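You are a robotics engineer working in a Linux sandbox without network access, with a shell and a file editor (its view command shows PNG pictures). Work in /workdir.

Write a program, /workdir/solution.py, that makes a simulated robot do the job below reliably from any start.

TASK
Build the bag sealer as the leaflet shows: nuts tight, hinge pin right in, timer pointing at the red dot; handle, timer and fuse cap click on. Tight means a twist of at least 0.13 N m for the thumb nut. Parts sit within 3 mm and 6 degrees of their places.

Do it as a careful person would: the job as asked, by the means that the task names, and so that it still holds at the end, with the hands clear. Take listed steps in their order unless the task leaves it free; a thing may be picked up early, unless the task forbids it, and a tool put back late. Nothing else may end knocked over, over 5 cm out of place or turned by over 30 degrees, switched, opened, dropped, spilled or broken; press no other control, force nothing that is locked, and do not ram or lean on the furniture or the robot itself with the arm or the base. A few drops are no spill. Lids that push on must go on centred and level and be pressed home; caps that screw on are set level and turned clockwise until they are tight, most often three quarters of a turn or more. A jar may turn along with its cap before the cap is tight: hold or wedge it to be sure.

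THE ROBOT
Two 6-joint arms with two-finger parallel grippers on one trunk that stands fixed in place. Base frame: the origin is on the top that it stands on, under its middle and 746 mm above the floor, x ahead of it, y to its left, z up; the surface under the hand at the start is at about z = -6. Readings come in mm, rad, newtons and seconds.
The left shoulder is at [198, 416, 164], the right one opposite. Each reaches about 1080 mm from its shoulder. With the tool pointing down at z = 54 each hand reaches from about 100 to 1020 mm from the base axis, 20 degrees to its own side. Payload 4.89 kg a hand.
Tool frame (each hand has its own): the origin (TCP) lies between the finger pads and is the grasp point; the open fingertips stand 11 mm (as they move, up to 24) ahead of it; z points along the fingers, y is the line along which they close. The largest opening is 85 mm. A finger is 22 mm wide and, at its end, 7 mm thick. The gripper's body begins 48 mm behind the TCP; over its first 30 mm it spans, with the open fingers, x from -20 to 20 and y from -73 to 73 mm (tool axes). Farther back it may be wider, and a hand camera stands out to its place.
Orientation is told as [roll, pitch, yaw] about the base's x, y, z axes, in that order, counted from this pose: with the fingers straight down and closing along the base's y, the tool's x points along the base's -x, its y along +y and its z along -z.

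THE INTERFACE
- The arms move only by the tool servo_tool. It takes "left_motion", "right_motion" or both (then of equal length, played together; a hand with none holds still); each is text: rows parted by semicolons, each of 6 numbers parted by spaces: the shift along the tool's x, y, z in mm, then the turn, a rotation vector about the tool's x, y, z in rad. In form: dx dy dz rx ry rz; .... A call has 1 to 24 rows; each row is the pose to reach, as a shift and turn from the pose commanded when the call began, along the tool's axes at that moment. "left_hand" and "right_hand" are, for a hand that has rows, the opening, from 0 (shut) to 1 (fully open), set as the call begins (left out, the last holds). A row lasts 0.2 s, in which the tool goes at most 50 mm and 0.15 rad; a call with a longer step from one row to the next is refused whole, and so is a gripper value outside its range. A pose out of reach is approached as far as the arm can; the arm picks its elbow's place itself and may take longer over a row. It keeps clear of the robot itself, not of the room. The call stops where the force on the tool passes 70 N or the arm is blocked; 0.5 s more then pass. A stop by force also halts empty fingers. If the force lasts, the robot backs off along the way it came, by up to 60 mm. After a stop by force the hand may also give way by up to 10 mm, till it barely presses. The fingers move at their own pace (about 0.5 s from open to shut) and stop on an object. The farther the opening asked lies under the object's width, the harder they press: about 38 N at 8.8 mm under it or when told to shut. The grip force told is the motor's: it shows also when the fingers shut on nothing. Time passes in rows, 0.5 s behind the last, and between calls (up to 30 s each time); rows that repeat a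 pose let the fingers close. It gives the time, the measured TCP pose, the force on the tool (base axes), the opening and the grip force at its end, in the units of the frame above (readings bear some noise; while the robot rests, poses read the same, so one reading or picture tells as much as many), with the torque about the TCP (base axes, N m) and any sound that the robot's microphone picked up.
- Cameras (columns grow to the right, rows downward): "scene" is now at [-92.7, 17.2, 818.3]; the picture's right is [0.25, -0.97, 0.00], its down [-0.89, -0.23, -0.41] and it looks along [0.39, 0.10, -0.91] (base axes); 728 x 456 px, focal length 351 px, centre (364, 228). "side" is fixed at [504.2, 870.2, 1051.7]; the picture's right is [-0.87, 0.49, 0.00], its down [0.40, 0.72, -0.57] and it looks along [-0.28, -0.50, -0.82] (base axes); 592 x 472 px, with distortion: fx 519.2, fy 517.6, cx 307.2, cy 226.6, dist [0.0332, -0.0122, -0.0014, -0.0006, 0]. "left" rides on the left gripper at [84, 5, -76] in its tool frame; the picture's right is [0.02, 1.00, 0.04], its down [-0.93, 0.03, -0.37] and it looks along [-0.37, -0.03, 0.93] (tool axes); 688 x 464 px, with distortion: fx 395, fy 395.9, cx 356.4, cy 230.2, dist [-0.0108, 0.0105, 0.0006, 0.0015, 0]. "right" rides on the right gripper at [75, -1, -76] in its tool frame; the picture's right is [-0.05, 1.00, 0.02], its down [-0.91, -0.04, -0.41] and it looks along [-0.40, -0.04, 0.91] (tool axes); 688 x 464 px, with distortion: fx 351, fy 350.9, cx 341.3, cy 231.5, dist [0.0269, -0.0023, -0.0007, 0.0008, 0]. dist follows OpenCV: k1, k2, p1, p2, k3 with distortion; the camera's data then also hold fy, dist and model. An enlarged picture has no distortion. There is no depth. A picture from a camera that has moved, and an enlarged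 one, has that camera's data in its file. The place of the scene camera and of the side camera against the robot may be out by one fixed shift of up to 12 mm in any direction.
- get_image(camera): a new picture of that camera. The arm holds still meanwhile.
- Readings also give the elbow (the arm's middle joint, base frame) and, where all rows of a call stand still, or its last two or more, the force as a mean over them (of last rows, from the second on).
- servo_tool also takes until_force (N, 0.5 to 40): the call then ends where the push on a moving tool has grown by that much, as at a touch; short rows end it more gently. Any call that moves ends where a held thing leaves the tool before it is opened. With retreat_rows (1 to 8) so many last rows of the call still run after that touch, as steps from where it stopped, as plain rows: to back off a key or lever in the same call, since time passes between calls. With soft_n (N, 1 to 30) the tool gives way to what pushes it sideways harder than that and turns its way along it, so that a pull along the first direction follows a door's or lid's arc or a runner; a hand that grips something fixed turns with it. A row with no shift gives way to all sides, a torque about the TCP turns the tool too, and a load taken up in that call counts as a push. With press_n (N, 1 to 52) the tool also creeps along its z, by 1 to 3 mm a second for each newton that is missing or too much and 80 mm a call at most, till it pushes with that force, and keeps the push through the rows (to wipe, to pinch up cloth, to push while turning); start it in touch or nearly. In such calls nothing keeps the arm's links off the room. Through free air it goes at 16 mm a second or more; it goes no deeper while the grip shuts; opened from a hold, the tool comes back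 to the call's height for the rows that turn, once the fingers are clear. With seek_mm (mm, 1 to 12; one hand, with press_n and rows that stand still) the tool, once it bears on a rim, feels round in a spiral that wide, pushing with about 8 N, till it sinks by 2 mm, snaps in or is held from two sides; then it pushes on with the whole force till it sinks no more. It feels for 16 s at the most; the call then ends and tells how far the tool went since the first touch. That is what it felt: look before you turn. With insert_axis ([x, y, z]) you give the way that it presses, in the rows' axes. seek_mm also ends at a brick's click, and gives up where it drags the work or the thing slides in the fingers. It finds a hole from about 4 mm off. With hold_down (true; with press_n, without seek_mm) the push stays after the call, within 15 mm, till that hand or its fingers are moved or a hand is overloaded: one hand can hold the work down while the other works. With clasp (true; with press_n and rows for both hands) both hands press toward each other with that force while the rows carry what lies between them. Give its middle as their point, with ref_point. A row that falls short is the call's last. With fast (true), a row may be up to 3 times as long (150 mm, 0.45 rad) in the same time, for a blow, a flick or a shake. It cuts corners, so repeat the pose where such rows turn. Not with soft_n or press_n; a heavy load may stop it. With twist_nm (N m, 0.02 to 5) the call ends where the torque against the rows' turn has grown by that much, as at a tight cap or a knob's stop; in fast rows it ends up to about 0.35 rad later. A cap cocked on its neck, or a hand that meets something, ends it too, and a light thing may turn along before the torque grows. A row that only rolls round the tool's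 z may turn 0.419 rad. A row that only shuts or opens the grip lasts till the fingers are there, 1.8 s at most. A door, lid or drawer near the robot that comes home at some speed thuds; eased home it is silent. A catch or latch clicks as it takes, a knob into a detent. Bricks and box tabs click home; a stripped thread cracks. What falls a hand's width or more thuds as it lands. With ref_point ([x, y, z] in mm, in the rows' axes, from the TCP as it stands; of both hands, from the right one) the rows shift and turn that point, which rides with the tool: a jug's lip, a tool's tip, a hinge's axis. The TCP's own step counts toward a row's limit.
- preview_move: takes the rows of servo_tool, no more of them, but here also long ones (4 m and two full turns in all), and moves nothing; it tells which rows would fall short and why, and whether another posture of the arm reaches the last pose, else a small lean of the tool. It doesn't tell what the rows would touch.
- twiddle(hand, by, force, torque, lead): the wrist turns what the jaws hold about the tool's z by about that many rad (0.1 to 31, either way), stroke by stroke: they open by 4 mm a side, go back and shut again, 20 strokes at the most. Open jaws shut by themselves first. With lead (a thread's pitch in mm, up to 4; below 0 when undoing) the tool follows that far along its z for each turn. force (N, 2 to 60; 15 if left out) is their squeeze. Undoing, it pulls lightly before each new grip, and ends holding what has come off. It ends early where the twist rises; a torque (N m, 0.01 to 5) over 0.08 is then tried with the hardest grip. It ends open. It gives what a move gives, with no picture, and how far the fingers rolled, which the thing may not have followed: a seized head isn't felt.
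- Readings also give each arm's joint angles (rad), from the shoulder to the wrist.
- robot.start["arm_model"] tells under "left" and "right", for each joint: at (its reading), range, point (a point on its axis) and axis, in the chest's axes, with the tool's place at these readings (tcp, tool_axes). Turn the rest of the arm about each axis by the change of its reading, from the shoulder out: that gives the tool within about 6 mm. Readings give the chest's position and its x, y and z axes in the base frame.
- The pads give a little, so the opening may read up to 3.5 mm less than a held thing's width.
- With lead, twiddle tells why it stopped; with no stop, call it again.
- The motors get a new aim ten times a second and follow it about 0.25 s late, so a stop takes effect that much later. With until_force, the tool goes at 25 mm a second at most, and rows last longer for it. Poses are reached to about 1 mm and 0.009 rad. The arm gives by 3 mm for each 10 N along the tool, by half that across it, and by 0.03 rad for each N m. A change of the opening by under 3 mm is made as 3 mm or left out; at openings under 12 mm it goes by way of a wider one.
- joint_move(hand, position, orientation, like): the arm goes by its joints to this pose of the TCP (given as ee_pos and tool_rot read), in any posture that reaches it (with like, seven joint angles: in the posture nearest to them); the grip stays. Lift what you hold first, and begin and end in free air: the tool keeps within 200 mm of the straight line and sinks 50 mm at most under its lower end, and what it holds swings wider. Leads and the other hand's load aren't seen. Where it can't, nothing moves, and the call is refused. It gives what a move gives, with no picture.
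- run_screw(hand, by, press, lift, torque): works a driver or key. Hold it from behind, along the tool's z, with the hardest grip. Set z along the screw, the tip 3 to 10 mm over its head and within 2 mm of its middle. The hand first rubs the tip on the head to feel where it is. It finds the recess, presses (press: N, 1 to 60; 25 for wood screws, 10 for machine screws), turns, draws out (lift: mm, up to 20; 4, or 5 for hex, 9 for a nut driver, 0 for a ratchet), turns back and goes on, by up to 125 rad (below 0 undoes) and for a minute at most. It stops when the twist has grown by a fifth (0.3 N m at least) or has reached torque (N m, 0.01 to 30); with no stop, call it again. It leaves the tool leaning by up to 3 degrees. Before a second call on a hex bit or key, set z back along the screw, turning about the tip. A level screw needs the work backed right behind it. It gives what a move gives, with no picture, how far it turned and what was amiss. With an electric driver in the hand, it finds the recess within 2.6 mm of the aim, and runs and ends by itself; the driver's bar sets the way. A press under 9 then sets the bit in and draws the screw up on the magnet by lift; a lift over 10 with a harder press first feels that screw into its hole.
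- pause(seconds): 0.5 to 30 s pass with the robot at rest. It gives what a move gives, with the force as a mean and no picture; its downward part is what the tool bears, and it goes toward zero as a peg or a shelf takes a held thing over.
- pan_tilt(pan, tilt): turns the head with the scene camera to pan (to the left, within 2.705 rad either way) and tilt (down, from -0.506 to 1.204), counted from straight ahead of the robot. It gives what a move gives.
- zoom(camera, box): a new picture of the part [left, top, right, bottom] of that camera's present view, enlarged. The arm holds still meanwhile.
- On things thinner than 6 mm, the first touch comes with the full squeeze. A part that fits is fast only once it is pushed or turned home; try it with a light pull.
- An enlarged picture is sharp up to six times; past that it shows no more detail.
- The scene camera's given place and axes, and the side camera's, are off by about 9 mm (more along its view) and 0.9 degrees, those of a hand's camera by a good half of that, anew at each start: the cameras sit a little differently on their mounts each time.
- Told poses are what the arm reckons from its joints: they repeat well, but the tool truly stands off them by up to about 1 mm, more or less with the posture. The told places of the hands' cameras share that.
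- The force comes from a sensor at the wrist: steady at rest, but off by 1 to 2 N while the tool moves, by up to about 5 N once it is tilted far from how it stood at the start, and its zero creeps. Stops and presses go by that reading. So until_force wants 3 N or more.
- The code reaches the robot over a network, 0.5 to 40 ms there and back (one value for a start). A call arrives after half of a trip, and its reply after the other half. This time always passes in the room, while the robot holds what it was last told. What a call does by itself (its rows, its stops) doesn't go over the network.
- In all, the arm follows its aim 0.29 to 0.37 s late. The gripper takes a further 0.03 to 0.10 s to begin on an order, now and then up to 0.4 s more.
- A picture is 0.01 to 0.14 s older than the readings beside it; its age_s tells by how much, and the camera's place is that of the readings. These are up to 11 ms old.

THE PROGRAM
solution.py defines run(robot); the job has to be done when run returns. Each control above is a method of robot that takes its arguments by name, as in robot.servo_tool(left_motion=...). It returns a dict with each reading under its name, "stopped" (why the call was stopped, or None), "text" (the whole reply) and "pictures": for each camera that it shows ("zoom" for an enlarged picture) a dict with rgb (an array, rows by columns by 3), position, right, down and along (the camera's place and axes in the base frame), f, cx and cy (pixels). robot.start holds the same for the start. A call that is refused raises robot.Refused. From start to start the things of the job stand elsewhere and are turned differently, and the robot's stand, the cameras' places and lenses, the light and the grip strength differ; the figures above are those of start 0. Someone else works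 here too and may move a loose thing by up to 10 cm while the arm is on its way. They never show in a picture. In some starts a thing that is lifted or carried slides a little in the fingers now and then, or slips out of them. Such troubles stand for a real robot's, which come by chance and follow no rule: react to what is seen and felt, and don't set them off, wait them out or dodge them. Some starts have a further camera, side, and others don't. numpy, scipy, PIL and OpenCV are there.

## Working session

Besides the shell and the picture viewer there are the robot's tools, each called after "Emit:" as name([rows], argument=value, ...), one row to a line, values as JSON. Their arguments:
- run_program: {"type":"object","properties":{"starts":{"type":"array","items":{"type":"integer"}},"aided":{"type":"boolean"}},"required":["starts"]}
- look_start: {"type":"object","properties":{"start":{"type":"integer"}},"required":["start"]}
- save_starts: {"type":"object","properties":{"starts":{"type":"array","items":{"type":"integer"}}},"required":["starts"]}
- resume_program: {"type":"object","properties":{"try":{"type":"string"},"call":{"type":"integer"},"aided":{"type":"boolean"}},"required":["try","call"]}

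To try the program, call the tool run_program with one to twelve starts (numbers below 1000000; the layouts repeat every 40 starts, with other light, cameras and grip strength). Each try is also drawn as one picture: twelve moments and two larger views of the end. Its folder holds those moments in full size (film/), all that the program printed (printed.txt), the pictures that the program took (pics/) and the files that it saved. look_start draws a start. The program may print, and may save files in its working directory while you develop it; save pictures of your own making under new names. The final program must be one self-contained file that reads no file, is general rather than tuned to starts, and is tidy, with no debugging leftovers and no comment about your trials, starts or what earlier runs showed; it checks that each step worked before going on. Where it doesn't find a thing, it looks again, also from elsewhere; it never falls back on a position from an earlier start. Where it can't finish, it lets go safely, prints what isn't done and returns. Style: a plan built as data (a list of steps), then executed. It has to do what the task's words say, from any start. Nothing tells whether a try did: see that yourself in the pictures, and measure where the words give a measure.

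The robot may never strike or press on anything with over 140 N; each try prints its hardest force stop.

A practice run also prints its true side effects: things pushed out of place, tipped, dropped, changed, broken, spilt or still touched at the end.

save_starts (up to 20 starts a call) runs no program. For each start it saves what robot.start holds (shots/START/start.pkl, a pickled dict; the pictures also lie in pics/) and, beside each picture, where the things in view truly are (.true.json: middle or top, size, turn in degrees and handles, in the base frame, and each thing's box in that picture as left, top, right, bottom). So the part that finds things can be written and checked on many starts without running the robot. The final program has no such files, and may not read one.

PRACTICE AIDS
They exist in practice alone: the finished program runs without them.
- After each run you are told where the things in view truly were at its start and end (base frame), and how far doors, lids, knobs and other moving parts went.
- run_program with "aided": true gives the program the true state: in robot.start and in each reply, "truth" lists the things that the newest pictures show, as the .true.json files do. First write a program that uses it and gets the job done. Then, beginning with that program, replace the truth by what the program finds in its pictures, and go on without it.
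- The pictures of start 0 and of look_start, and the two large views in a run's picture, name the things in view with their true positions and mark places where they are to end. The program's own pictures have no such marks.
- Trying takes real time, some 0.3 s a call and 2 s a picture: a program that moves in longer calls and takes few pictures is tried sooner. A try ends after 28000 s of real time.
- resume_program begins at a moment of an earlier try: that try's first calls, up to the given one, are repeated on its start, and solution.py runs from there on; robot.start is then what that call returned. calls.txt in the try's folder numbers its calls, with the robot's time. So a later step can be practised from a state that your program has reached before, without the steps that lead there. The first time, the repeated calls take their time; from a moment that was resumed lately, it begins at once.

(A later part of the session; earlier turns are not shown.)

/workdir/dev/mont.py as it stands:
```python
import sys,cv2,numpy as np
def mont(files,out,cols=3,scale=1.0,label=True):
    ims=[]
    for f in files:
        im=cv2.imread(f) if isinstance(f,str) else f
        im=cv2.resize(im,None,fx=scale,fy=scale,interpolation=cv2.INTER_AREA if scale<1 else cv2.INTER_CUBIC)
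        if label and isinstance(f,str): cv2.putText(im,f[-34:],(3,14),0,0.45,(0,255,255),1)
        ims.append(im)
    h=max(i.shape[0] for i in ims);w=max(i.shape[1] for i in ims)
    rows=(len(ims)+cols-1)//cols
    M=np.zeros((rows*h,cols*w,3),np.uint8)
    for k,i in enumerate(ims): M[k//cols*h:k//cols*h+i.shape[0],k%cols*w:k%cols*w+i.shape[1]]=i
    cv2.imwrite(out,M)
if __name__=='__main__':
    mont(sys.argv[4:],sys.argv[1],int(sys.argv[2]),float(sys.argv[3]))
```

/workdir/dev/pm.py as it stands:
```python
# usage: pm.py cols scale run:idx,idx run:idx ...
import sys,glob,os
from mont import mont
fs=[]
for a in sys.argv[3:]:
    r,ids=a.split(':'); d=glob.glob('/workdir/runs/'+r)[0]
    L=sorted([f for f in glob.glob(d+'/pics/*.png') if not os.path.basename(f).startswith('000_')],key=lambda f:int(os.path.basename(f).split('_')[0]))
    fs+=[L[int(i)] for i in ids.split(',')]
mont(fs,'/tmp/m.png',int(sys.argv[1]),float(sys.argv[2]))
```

```bash
cd /workdir/runs && f() { sed -n "/======= $2 /,/======= $3 /p" 015_start$1/log.txt | grep -v "^   #\|misfit\|^hint\|rivals" | cut -c1-${5:-150} | awk '/^   pic/{p=$2; next}{print "(" p ")", $0}' | head -$4; }; f 239 10 11 12; grep "^EXAM.*cap" 015_start239/log.txt | cut -c1-170; f 210 12 13 9;  grep "^EXAM.*pressure" 015_start210/log.txt | head -1| cut -c1-170; f 212 12 13 40 | grep "pick\|PRINT\|handing"; f 206 14 15 60 110 | grep "pick\|PRINT\|body\|handing\|choice"
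```

```text
() ======= 10 fuse cap t 1460.5 call 743 real 2494
() choice fuse cap 25.126 right 25 (array([ 3.03, -0.  , -1.5 ]), array([ 0.87, -0.  , -0.5 ]))
(331) pick fit 0.776 0.775 0.734 273 [ 0.45  0.01 -0.25 -0.   -0.   -0.54] z 10.16 sag 0.0
(331) PRINT fuse cap: it lies otherwise than it seemed
(331) choice fuse cap 500.0 None 0 None
(331) choice fuse cap 500.0 None 0 None
(331) choice fuse cap 50.54 right 25 (array([ 5.  ,  0.01, 22.5 ]), array([0.97, 0.  , 0.26]))
(333) pick fit 0.702 0.656 0.586 364 [-0.39 -0.06  0.37  0.02  0.    0.16] z 10.528 sag 0.0
(333) PRINT fuse cap: it lies otherwise than it seemed
(333) choice fuse cap 25.119 right 25 (array([ 3.03, -0.  , -1.5 ]), array([ 0.87, -0.  , -0.5 ]))
(335) pick fit 0.747 0.732 0.658 273 [ 0.18 -0.11 -0.38 -0.01 -0.   -0.09] z 10.149 sag 0.0
(335) PRINT fuse cap: it lies otherwise than it seemed
EXAMINED fuse cap -> fuse cap 0.716 0.689 364 aside 2.45 low 0.767 up [-1.  0. -0.] sag 0.0 shown True 0.47 [0.79, 0.81]
() ======= 12 pressure arm t 1554.4 call 782 real 2828
() choice pressure arm 500.0 None 0 None
() choice pressure arm 22.14 right 40 (array([-30.93,  -7.68,  15.55]), array([ 0., -1.,  0.]))
(344) pick fit 0.825 0.806 0.218 1826 [0.19 0.17 1.62 1.31 1.06 0.06] z 17.391 sag 0.0
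(344) PRINT pressure arm: it is no longer where it was seen
(351) EXAMINED pressure arm -> pressure arm 0.798 0.445 2180 aside 3.873 low 0.685 up [ 0.04  1.   -0.06] sag 0.0 shown True 0.47 [0.76, 0.88]
(351) choice pressure arm 500.0 None 0 None
(351) choice pressure arm 22.112 right 40 (array([-30.93,  -7.68,  15.55]), array([ 0., -1.,  0.]))
(355) pick fit 0.82 0.802 0.196 1836 [ 0.1   0.47 -0.23  1.26  0.98  0.04] z 17.127 sag 0.0
EXAMINED pressure arm -> pressure arm 0.812 0.56 2012 aside 4.975 low -0.959 up [ 0.04  1.   -0.06] sag 0.0 shown True 0.47 [0.8, 0.88]
(354) pick fit 0.791 0.711 0.1 2167 [0.43 0.63 2.02 2.02 1.53 0.05] z 17.561 sag 0.0
(354) PRINT pressure arm: it is no longer where it was seen
(365) pick fit 0.831 0.798 0.344 1370 [-1.43 -1.09  3.56 -0.15  0.2   0.01] z 17.125 sag 0.0
(365) handing (array([342.57,  -7.26, 235.46]), 1.0471899309732569, np.float64(19.001412145812594))
(369) pick fit 0.828 0.83 0.188 1144 [-2.27  0.02 -0.03 -1.79 -2.7   0.25] z 240.616 sag 0.0
(369) PRINT pressure arm: it is no longer where it was seen
(369) handing (array([342.57,  -7.26, 235.46]), 1.0471899309732569, np.float64(19.001412145812594))
(373) pick fit 0.153 0.168 0.148 1476 [ 0.97  3.74  0.58  0.87  2.39 -0.98] z 241.738 sag 0.0
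(373) PRINT pressure arm: it is no longer where it was seen
(373) handing (array([342.57,  -7.26, 235.46]), 1.0471899309732569, np.float64(19.001412145812594))
(377) pick fit 0.208 0.168 0.141 1186 [-2.18 -2.76  1.12  0.77 -0.38  0.79] z 241.768 sag 0.0
(377) PRINT pressure arm: it is no longer where it was seen
(377) handing down [204.46  -1.64   4.84] [ 0.5  -0.87  0.  ]
(377) PRINT pressure arm: it has slipped out of the fingers
(389) pick fit 0.796 0.749 0.302 2009 [-0.36 -0.14 -0.45  0.06 -0.09  0.01] z 8.675 sag 0.0
(389) handing (array([317.4 ,   7.26, 235.49]), -2.094096043943679, np.float64(18.28305971194226))
(394) pick fit 0.909 0.758 0.634 1086 [0.11 0.76 0.84 0.2  0.58 0.03] z 241.063 sag 0.0
() choice arm handle 500.0 None 0 None
() choice arm handle 500.0 None 0 None
() choice arm handle 48.787 left 44 (array([ 1.72,  4.7 , 22.5 ]), array([0.24, 0.66, 0.71]))
(396) pick fit 0.651 0.661 0.576 722 [ 0.23  0.4   0.1   0.   -0.   -0.  ] z 32.328 sag 0.0
(396) handing None
(396) handing down [167.7  -39.67   8.42] [-0.92 -0.39  0.  ]
(396) choice arm handle 500.0 None 0 None
(396) choice arm handle 500.0 None 0 None
(396) choice arm handle 39.648 right 44 (array([ 2.88,  4.09, 16.5 ]), array([ 0.58,  0.82, -0.  ]))
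(398) pick fit 0.099 0.099 0.078 747 [-1.97  1.14  6.74  3.19 -7.39  1.24] z 33.58 sag 0.0
(398) PRINT arm handle: it is no longer where it was seen
(403) choice arm handle 500.0 None 0 None
(403) choice arm handle 500.0 None 0 None
(403) choice arm handle 47.616 right 44 (array([-5.  , -0.05, 16.5 ]), array([-0.97, -0.01,  0.26]))
(405) pick fit 0.848 0.794 0.759 747 [-0.01 -0.48 -0.62 -0.11  0.24  0.11] z 33.364 sag 0.0
(405) handing None
(405) handing down [ 438.83 -254.35    8.34] [-0.49  0.87  0.  ]
(405) choice arm handle 19.515 right 44 (array([-5.  , -0.07, 12.  ]), array([-0.87, -0.01, -0.5 ]))
(407) pick fit 0.722 0.707 0.689 739 [ 2.9   1.63 -0.54 -0.14 -0.07 -0.55] z 17.673 sag 0.0
(409)   body left 0.677 63 [ 0.   -0.58 -0.14  0.    0.    0.49]
(411)   body right 0.64 57 [-0.06 -0.9   0.13  0.    0.   -0.01]
(413)   body left 0.447 244 [-0.51  0.95 -0.6   0.02 -0.01 -0.28]
(414) find_body left 0.591 423
(414) PRINT arm handle: the body no longer stands where it stood
(416)   body left 0.698 50 [ 0.09 -1.12 -0.12  0.01  0.    0.46]
(418)   body right 0.64 54 [ 0.32 -0.92  0.21  0.    0.   -0.01]
(420)   body left 0.441 217 [-0.73  0.67 -0.21  0.01 -0.   -0.18]
(421) find_body left 0.561 423
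(421) PRINT arm handle: the body no longer stands where it stood
(423)   body left 0.705 47 [ 0.04 -1.02 -0.16  0.    0.01  0.41]
(425)   body right 0.635 55 [-0.07 -1.02  0.11  0.    0.   -0.01]
(427)   body left 0.445 244 [-0.29  0.78 -0.38  0.01 -0.   -0.16]
(428) find_body left 0.563 421
(428) PRINT arm handle: the body no longer stands where it stood
(428) handing down [ 431.14 -240.51   -9.28] [0. 0. 1.]
(428) choice arm handle 1.152 left 44 (array([ 0. ,  0. , 10.5]), array([ 0.,  0., -1.]))
(430) pick fit 0.05 0.053 0.039 545 [  4.52   0.72  -1.99   4.62 -10.14  -0.19] z 24.724 sag 0.0
(430) PRINT arm handle: it is no longer where it was seen
(435) choice arm handle 0.393 left 44 (array([ 0. ,  0. , 10.5]), array([ 0.,  0., -1.]))
(437) pick fit 0.768 0.715 0.677 573 [ 0.84  0.42  0.01 -0.   -0.   -0.  ] z 0.138 sag 0.0
(439)   body right 0.651 672 [-0.5  -0.52  0.41  0.03 -0.02  0.06]
(441)   body left 0.853 114 [ 0.1  -0.27 -0.16  0.    0.    0.01]
(443)   body right 0.65 614 [-0.78 -0.5   0.16  0.02 -0.   -0.03]
(445)   body left 0.823 92 [-0.04 -0.07 -0.35  0.    0.    0.01]
```

```bash
cd /workdir/runs && c() { sed 's/ T=\[[^]]*\]//; s/; the commanded pose is now the measured one//; s/^ *//; s/ t=[0-9.]* servo//' | cut -c1-${1:-200}; }; grep -A4 "handing down \[ 431" 015_start206/log.txt | tail -3 | c; echo; for s in 217 212; do grep -B4 "PRINT.*come up" 015_start$s/log.txt | grep -B1 "until" | grep -v "^--" | c; done; echo; grep -B1 "PRINT.*fell short" 015_start217/log.txt 015_start210/log.txt -h | grep "#" | c 330 | sed -n '1,2p;6p'; cd ../dev; python3 pm.py 4 0.45 015_start239:330,331,332,333 015_start210:341,342,343,344 015_start212:366,368,370,372
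```

```text
#997 until_force=4 r n=19 p=[432.2,-254.5,40.4] r=[0.002,-1.044,1.576] F=[-4.5,-1.2,23.6] gap=34.8/40.5 stopped in row 4 (right hand): the force on the tool changed by as much as was asked; the comman
#998 r n=1 p=[432.2,-254.8,41.3] r=[0.002,-1.049,1.576] F=[0.6,-0.6,-0.3] gap=34.8/40.3 
#999 hand=42.0 r n=3 p=[432.3,-254.6,41.2] r=[0.002,-1.051,1.586] F=[0.5,-0.4,0.1] gap=42.4/0.0 

#656 hand=7.32 r n=3 p=[162.8,372.7,36.4] r=[-0.005,-0.522,2.785] F=[-1.3,-0.8,0.2] gap=16.0/32.5 
#657 until_force=9 r n=5 p=[163.0,372.5,43.8] r=[-0.005,-0.522,2.785] F=[-1.7,-1.0,-0.5] gap=16.0/33.2 right hand out of reach, approached as far as the arm can: row 2 (row 2: the arm would meet the r
#704 hand=7.32 r n=3 p=[163.1,371.6,36.2] r=[-0.002,-0.522,2.705] F=[-1.4,-1.2,-0.1] gap=16.3/33.5 
#705 until_force=9 r n=5 p=[163.1,371.6,43.1] r=[-0.002,-0.522,2.705] F=[-1.7,-0.7,-0.9] gap=16.3/32.7 right hand out of reach, approached as far as the arm can: row 2 (row 2: the arm would meet the r
#731 hand=7.32 r n=3 p=[166.4,367.3,33.8] r=[-0.004,0.784,-0.522] F=[-1.5,-0.8,-0.1] gap=16.3/32.8 
#732 until_force=9 r n=5 p=[166.3,367.4,39.1] r=[-0.004,0.784,-0.522] F=[-1.8,-0.3,-1.5] gap=16.3/32.8 right hand out of reach, approached as far as the arm can: row 2 (row 2: the arm would meet the r
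#759 hand=7.32 r n=3 p=[169.2,364.9,31.3] r=[0.0,1.047,-0.524] F=[-2.8,-1.0,-1.6] gap=16.3/32.7 
#760 until_force=9 r n=5 p=[169.2,364.8,36.4] r=[0.002,1.047,-0.522] F=[-3.0,-0.7,-1.8] gap=16.3/32.7 right hand out of reach, approached as far as the arm can: row 2 (row 2: the arm would meet the ro
#544 hand=7.27 r n=3 p=[111.0,311.1,23.9] r=[0.002,-0.26,2.164] F=[1.1,-1.7,0.6] gap=16.3/41.1 
#545 until_force=9 r n=5 p=[111.0,310.9,46.4] r=[0.002,-0.26,2.164] F=[1.5,-1.4,0.1] gap=16.1/40.7 right hand out of reach, approached as far as the arm can: row 4 (row 4: the arm would meet the robot

#775 hand=25.0 r n=2 p=[168.6,357.3,70.1] r=[-0.001,-0.26,2.271] F=[-1.3,-0.9,0.3] gap=25.1/0.0 right hand out of reach, approached as far as the arm can: row 2 (row 2: the arm would meet the robot's body; short by 26.0 mm and 0.0 rad)
#783 hand=25.0 r n=2 p=[169.1,354.3,76.0] r=[-0.002,-0.265,2.218] F=[-1.3,-0.6,0.2] gap=25.1/0.1 right hand out of reach, approached as far as the arm can: row 1 (row 1: the arm would meet the robot's body; short by 10.0 mm and 0.0 rad)
#565 hand=26.0 r n=1 p=[96.8,300.9,55.1] r=[0.0,-0.263,2.154] F=[-0.8,-0.4,1.2] gap=25.9/0.0 right hand out of reach, approached as far as the arm can: row 1 (row 1: the arm would meet the robot's body; short by 12.0 mm and 0.0 rad)
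```

View /tmp/m.png

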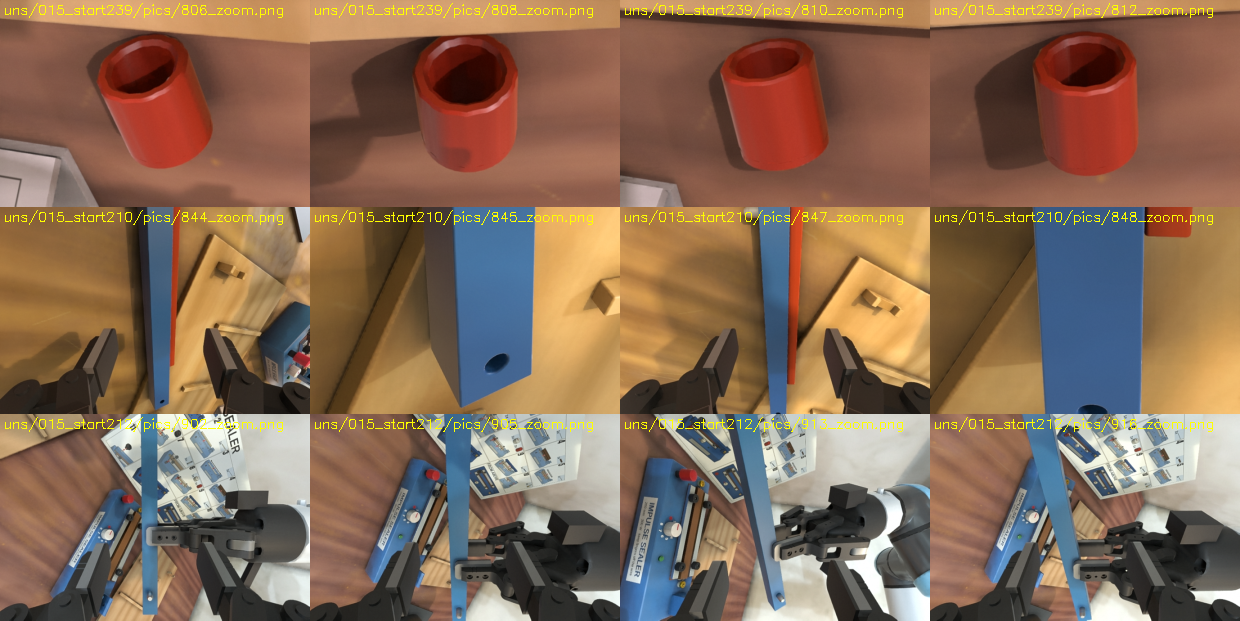

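```bash
cd /workdir && wc -l src/*.py && cat src/j_grasp.py
```

```text
   133 src/a_geometry.py
   123 src/b_shapes.py
   209 src/c_views.py
    70 src/d_parts.py
   131 src/e_arms.py
   327 src/f_rig.py
   195 src/g_bench.py
   152 src/h_calibrate.py
    80 src/i_measure.py
   276 src/i_search.py
   243 src/j_grasp.py
   189 src/k_fit.py
   126 src/l_secure.py
   117 src/y_plan.py
  2371 total
# ---------------------------------------------------------------- choosing a grasp

MOST_LEAN = 1.15


def load_of(kind, hold):
    balls = kind.shape.balls()
    return np.c_[apply(hold, balls[:, :3]), balls[:, 3]]


def posture_cost(rig, hand, poses, load=None):
    """How awkward it is for the arm to go through these poses; the first is the one that it works in."""
    ease = rig.ease(hand, poses, load) if lean(poses[0]) < MOST_LEAN else -1
    if ease < 4:
        return np.inf
    joints = joints_for(hand, poses[0])
    strain = 8 * max(0.9 - joints[2], joints[2] - 2.4, 0) + 60 * max(joints[0] - 0.95, 0) + 0.4 * joints[5] ** 2
    return 5 * lean(poses[0]) + 0.2 * max(35 - ease, 0) + strain


def crowding_cost(clear):
    return np.inf if clear < -1.5 else max(4 - clear, 0) + 12 * max(1 - clear, 0)


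def seating(bench, step, hand, hold, width, limit=np.inf, twins=None):
    """The best way to bring the part to its seat in this hold: (cost, twin, how far short of it to let go)."""
    kind, seat = bench.kinds[step.name], bench.seat(step)
    things = [(bench.shape, bench.body)] + [(p.kind.shape, bench.pose(p)) for p in bench.parts if p.carrier == "body"]
    fingers = np.vstack([hand_points(round(width)), hand_points(opened(width, 6))])
    best = (limit, None, None)
    for twin in twins or kind.twins:
        goal, short = seat @ twin @ inverse(hold), 0.0
        while lean(goal) < MOST_LEAN and short < step.safe * bench.scale and 5 * lean(goal) + 0.4 * short < best[0]:
            clear = clearance(apply(shift(*short * seat[:3, 2]) @ goal, fingers), things, 2)
            if clear >= 1:
                hover = raised(shift(*(step.entry + step.margin) * seat[:3, 2]) @ goal, 45)
                cost = posture_cost(bench.rig, hand, [goal, hover], load_of(kind, hold)) + 0.4 * short + 2 - clear
                best = min(best, (cost, twin, short), key=lambda way: way[0])
                break
            short += 1.3 - clear
    return best


EXCHANGES = [level((x, y, z), yaw) for z in (170, 250) for x in (330, 250, 410) for y in (0, 120, -120)
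             for yaw in np.arange(12) * PI / 6]


def handing(bench, step, hand, hold, width, limit=np.inf):
    """The best way to pass a long part to the other hand for seating: (cost, the part's pose then, that hand's choice)."""
    rig, kind, taker, own = bench.rig, bench.kinds[step.name], OTHER[hand], inverse(hold)
    best = (limit, None, None)
    for grasp in kind.grasps:
        apart, other = grasp.pose[0, 3] - own[0, 3], inverse(grasp.pose)
        square = max(abs(grasp.pose[0, 2]), abs(own[0, 2]), grasp.pose[:3, 2] @ own[:3, 2]) < 0.2
        if kind.round or not square or grasp.pose[0, 0] * apart < 50 or own[0, 0] * apart > 0:
            continue
        onward = grasp.cost + seating(bench, step, taker, other, grasp.width, best[0])[0]
        tilt = swung(shift(*-kind.shape.middle), np.zeros(3), grasp.pose[:3, 2] + own[:3, 2], -EZ)
        for place in EXCHANGES:
            giving, taking = place @ tilt @ own, place @ tilt @ grasp.pose
            if onward + 8.5 < best[0] and mirrored(hand, giving)[1, 2] > 0:
                cost = onward + posture_cost(rig, hand, [giving, giving @ shift(z=-70)], load_of(kind, hold))
                if cost + 4 < best[0]:
                    cost += posture_cost(rig, taker, [taking, taking @ shift(z=-70)])
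                    links = [rig.sweep(side, [pose])[:sum(LINK_BALLS)] for side, pose in ((hand, giving), (taker, taking))]
                    if cost < best[0] and ball_gap(*links) > 30:
                        best = cost, place @ tilt, Choice(cost, taker, other, grasp.width, opened(grasp.width, 12))
    return best


def bare_places(bench, kind):
    """Level poses on the table that are well away from the body, the boards and the robot's feet, the handiest first."""
    rig = bench.rig
    leaflet = np.c_[apply(rig.leaflet, [(90, y, 0) for y in (-140, 0, 140)]), np.full(3, 110)]
    taken = np.vstack([*bench.boards, rig.clutter, leaflet, MAST[0]] + [(*ARM_FOOT * (1, side, 0), 110) for side in (-1, 1)])
    points = apply(rig.table, plan_grid((-660, -130), (-560, 561), 40, 0)).reshape(-1, 3)
    places = []
    for yaw in np.arange(12) * PI / 6:
        covered = points[:, None] + np.linspace(-1, 1, 5)[:, None] * kind.shape.corners[:, 0].max() * heading(yaw)
        room = (norm(covered[:, :, None, :2] - taken[:, :2]) - taken[:, 3]).min((1, 2))
        costs = np.maximum(90 - room, 0) + 0.12 * norm(points - place_of(bench.body)) + 8 * rig.dice.random(len(points))
        places += [(costs[index], level(points[index], yaw)) for index in np.argsort(costs)[:15] if room[index] > 12]
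    return [place for _, place in sorted(places, key=lambda place: place[0])]


def laying(kind, hold):
    """The best way to lay a held part down, upright if that can be: (cost, its pose on a level place)."""
    side = unit(-hold[2, :3] * (kind.round, 1, 0) + 1e-6 * EY)
    for cost, up in ((0, EZ), (25, side), (70, -EZ)):
        pose = inverse(frame(kind.shape.middle, np.roll(up, 1) if kind.round else EX, up))
        if lean(pose @ inverse(hold)) < MOST_LEAN:
            break
    return cost + 5 * lean(pose @ inverse(hold)), raised(pose, -apply(pose, kind.shape.corners)[:, 2].min())


def takings(bench, part):
    """The ways to close the fingers on a loose part, cheapest first: (cost, grasp, the part in the tool's frame)."""
    pose, kind = bench.pose(part), part.kind
    floor = apply(pose, kind.shape.corners)[:, 2].min()
    floor -= 0.2 if kind.round or floor < bench.height + 12.5 else 5
    spins = [turn(np.arctan2(pose[2, 1], pose[2, 0]) * EZ) @ spin for spin in SPINS] if kind.round else [np.eye(4)]
    ways = []
    for grasp, spin in itertools.product(kind.grasps, spins):
        goal = pose @ spin @ grasp.pose
        if goal[2, 2] < -np.cos(MOST_LEAN) and abs(goal[2, 1]) < 0.3 and (
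                apply(goal, hand_points(round(grasp.width)))[:, 2].min() > floor + 1):
            tried = sum((goal[:3, 1] @ other[:3, 1]) ** 2 * np.exp(-norm(offset(goal, other)[:3]) / 8) for other in part.shunned)
            ways.append((grasp.cost + 5 * lean(goal) + 12 * tried, grasp, inverse(spin @ grasp.pose)))
    return sorted(ways, key=lambda way: way[0])


@dataclass
class Choice:
    cost: float
    hand: str = None
    hold: np.ndarray = None     # the part in the tool's frame
    width: float = 0.0
    opening: int = 0


def finger_room(goal, width, things, ledges):
    """The cost of getting the fingers round a part among these things, and the opening to come with."""
    options = []
    for opening, cost in ((opened(width, 9), 0), (opened(width, 5), 2)):
        points = apply(goal, np.vstack([hand_points(round(width)), hand_points(opening), hand_points(opening) - 18 * EZ]))
        options.append((cost + crowding_cost(clearance(points, things)) + min(crowding_cost(clearance(points, ledges)), 30), opening))
    return min(options)


def choose(bench, part, onward):
    """The best hand and grasp for a loose part; onward(hand, hold, width, limit) is the cost of what is to follow."""
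    def posture(hand, goal):
        return posture_cost(bench.rig, hand, [goal, goal @ shift(z=-55), raised(goal, 90)]) - 5 * lean(goal)

    best, things, sequels, postures = Choice(500.0), bench.things(but=part), {}, {}
    for (cost, grasp, hold), hand in itertools.product(takings(bench, part), HANDS):
        goal, limit = bench.pose(part) @ inverse(hold), best.cost - cost - 0.5
        if limit < 1.5:
            break
        alike = hand, *np.rint(20 * goal[:3, :3]).ravel(), *np.rint(place_of(goal) / 12)
        if alike not in postures:
            postures[alike] = posture(hand, goal)
        if postures[alike] + sequels.get((hand, grasp), 0) > limit:
            continue
        later = sequels.get((hand, grasp)) or onward(hand, hold, grasp.width, limit)[0]
        sequels[hand, grasp] = later if part.kind.spins else 0
        if postures[alike] + later < limit:
            crowding, opening = finger_room(goal, grasp.width, things, bench.ledges)
            if postures[alike] + later + crowding < limit:
                choice = Choice(cost + posture(hand, goal) + later + crowding, hand, hold, grasp.width, opening)
                best = min(best, choice, key=lambda choice: choice.cost)
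    return best


# ---------------------------------------------------------------- taking a part

def pick(bench, part, choice):
    """Look at the part closely from two sides, take it from the table or from the other hand, and lift it."""
    rig, hand, kind, pose, giver = bench.rig, choice.hand, part.kind, bench.pose(part), part.carrier
    goal, middle = pose @ inverse(choice.hold), apply(pose, part.kind.shape.middle)
    near, avoid = goal @ shift(z=-55), rig.balls(giver) if giver in HANDS else FAR_AWAY
    asides = [turned_about(goal @ shift(-15, 0, -back), middle, angle * goal[:3, axis])
              for axis, angle in ((0, 0.5), (0, -0.5), (1, 0.4), (1, -0.4), (0, 0.25), (0, -0.25), (0, 0)) for back in (100, 60)]
    aside = next((aside for aside in asides if rig.ease(hand, [aside, near]) > 10 and rig.route(hand, aside, avoid)[0] >= 0
                  and clearance(apply(aside, hand_points(60)), bench.things(), 8) >= 8), near)
    rig.travel(hand, aside, 60, then=[near, goal], alone=giver in HANDS)
    views = close_ups(bench, hand, kind, pose, 10)
    rig.move(hand, near, settle=1)
    latest, blinds = close_ups(bench, hand, kind, pose, 8), bench.things(but=part)
    fit = fit_part(kind, pose, views + latest, blinds, sag=part.sag)
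    log("pick fit", backing(kind, fit, latest, blinds), fit.score, fit.weakest, fit.count, offset(pose, fit.pose) * (1, 1, 1, 57, 57, 57), "z", fit.pose[2, 3] - bench.height, "sag", fit.sag)  # DEV
    if fit.score < 0.45 or fit.weakest < 0.25 or backing(kind, fit, latest, blinds) < 0.38:
        if giver not in HANDS:
            bench.forget(part)
        raise Trouble("it is no longer where it was seen")
    part.sag = fit.sag
    bench.put(part, oriented(kind, fit.pose, views + latest, blinds))
    if norm(offset(pose, bench.pose(part)) * (1, 1, 1, 25, 25, 25)) > 5:
        raise Trouble("it lies otherwise than it seemed")
    goal = bench.pose(part) @ inverse(choice.hold)
    over = tip_depth(choice.width) - apply(choice.hold, kind.shape.corners)[:, 2].min() + 3
    rig.move(hand, goal @ shift(z=-over), choice.opening)
    rig.land(hand, goal @ shift(z=-over), apply(goal, (0, 0, 20)), (0.4, 0.4, 0.35, 0.004, 0.004, 0.004))
    part.shunned.append(goal)
    if rig.push(hand, over * goal[:3, 2], 4.5, 4.0) > 1.3:
        rig.move(hand, near)
        raise Trouble("the fingers met something beside it")
    gap = rig.grip(hand, choice.width - kind.squeeze)
    if not -4.5 < gap - choice.width < 2.0:
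        rig.release(hand)
        raise Trouble(f"the fingers closed to {gap:.1f} mm, not to {choice.width:.1f}")
    bench.put(part, bench.pose(part), hand)
    part.tries = 0
    if giver in HANDS:
        rig.release(giver, 70)
    if rig.push(hand, 36 * EZ, 9, 9.0) > 8:
        let_go(bench, part)
        raise Trouble("it does not come up")


def let_go(bench, part, carrier="table"):
    hand = part.carrier
    bench.put(part, bench.pose(part), carrier)
    bench.rig.release(hand)


def set_down(bench, part, step=None):
    """Lay the held part on a bare place of the table, if possible so that it can be taken from there for the step."""
    rig, hand, kind = bench.rig, part.carrier, part.kind
    poses = (place @ laying(kind, part.local)[1] for place in bare_places(bench, kind))
    poses = list(itertools.islice((pose for pose in poses if posture_cost(
        rig, hand, [raised(pose, height) @ inverse(part.local) for height in (0, 90)], rig.loads[hand]) < 15), 40))
    if not poses:
        raise Trouble(f"there is no place to set the {kind.name} down")
    pose = next((pose for pose in poses[::2] if step is None
                 or choose(bench, Part(kind, pose), partial(seating, bench, step)).cost < 70), poses[0])
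    log("handing down", place_of(pose), pose[:3, 2])  # DEV
    rig.travel(hand, raised(pose, 30) @ inverse(part.local), then=[pose @ inverse(part.local)])
    rig.push(hand, -36 * EZ, 4, 2.0)
    rig.move(hand, raised(rig.pose(hand), 1.2))
    let_go(bench, part)


def lying_over(bench, part):
    """Another loose part that lies across this one, if there is any."""
    outline = apply(bench.pose(part), part.kind.shape.edges(1000 * EZ, 4)[0])
    above = np.vstack([outline + height * EZ for height in (6, 14, 22, 30)])
    return next((other for other in bench.parts if other is not part and other.carrier == "table"
                 and clearance(above, [(other.kind.shape, bench.pose(other))]) < -1), None)


def fetch(bench, part, step):
    """Pick the part up: so that it can be seated, else passed on, else laid down in a better way."""
    upper = lying_over(bench, part)
    purposes = [] if upper else [partial(seating, bench, step), partial(handing, bench, step)]
    part = upper or part
    for onward in purposes + [lambda hand, hold, *_: laying(part.kind, hold)]:
        choice = choose(bench, part, onward)
        log("choice", part.kind.name, choice.cost, choice.hand, choice.opening, None if choice.hold is None else (apply(inverse(choice.hold), (0, 0, tip_depth(choice.width))), choice.hold[2, :3]))  # DEV
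        if choice.hand:
            pick(bench, part, choice)
            return set_down(bench, part) if upper else None
    raise Trouble(f"neither hand can get at the {part.kind.name}")
```

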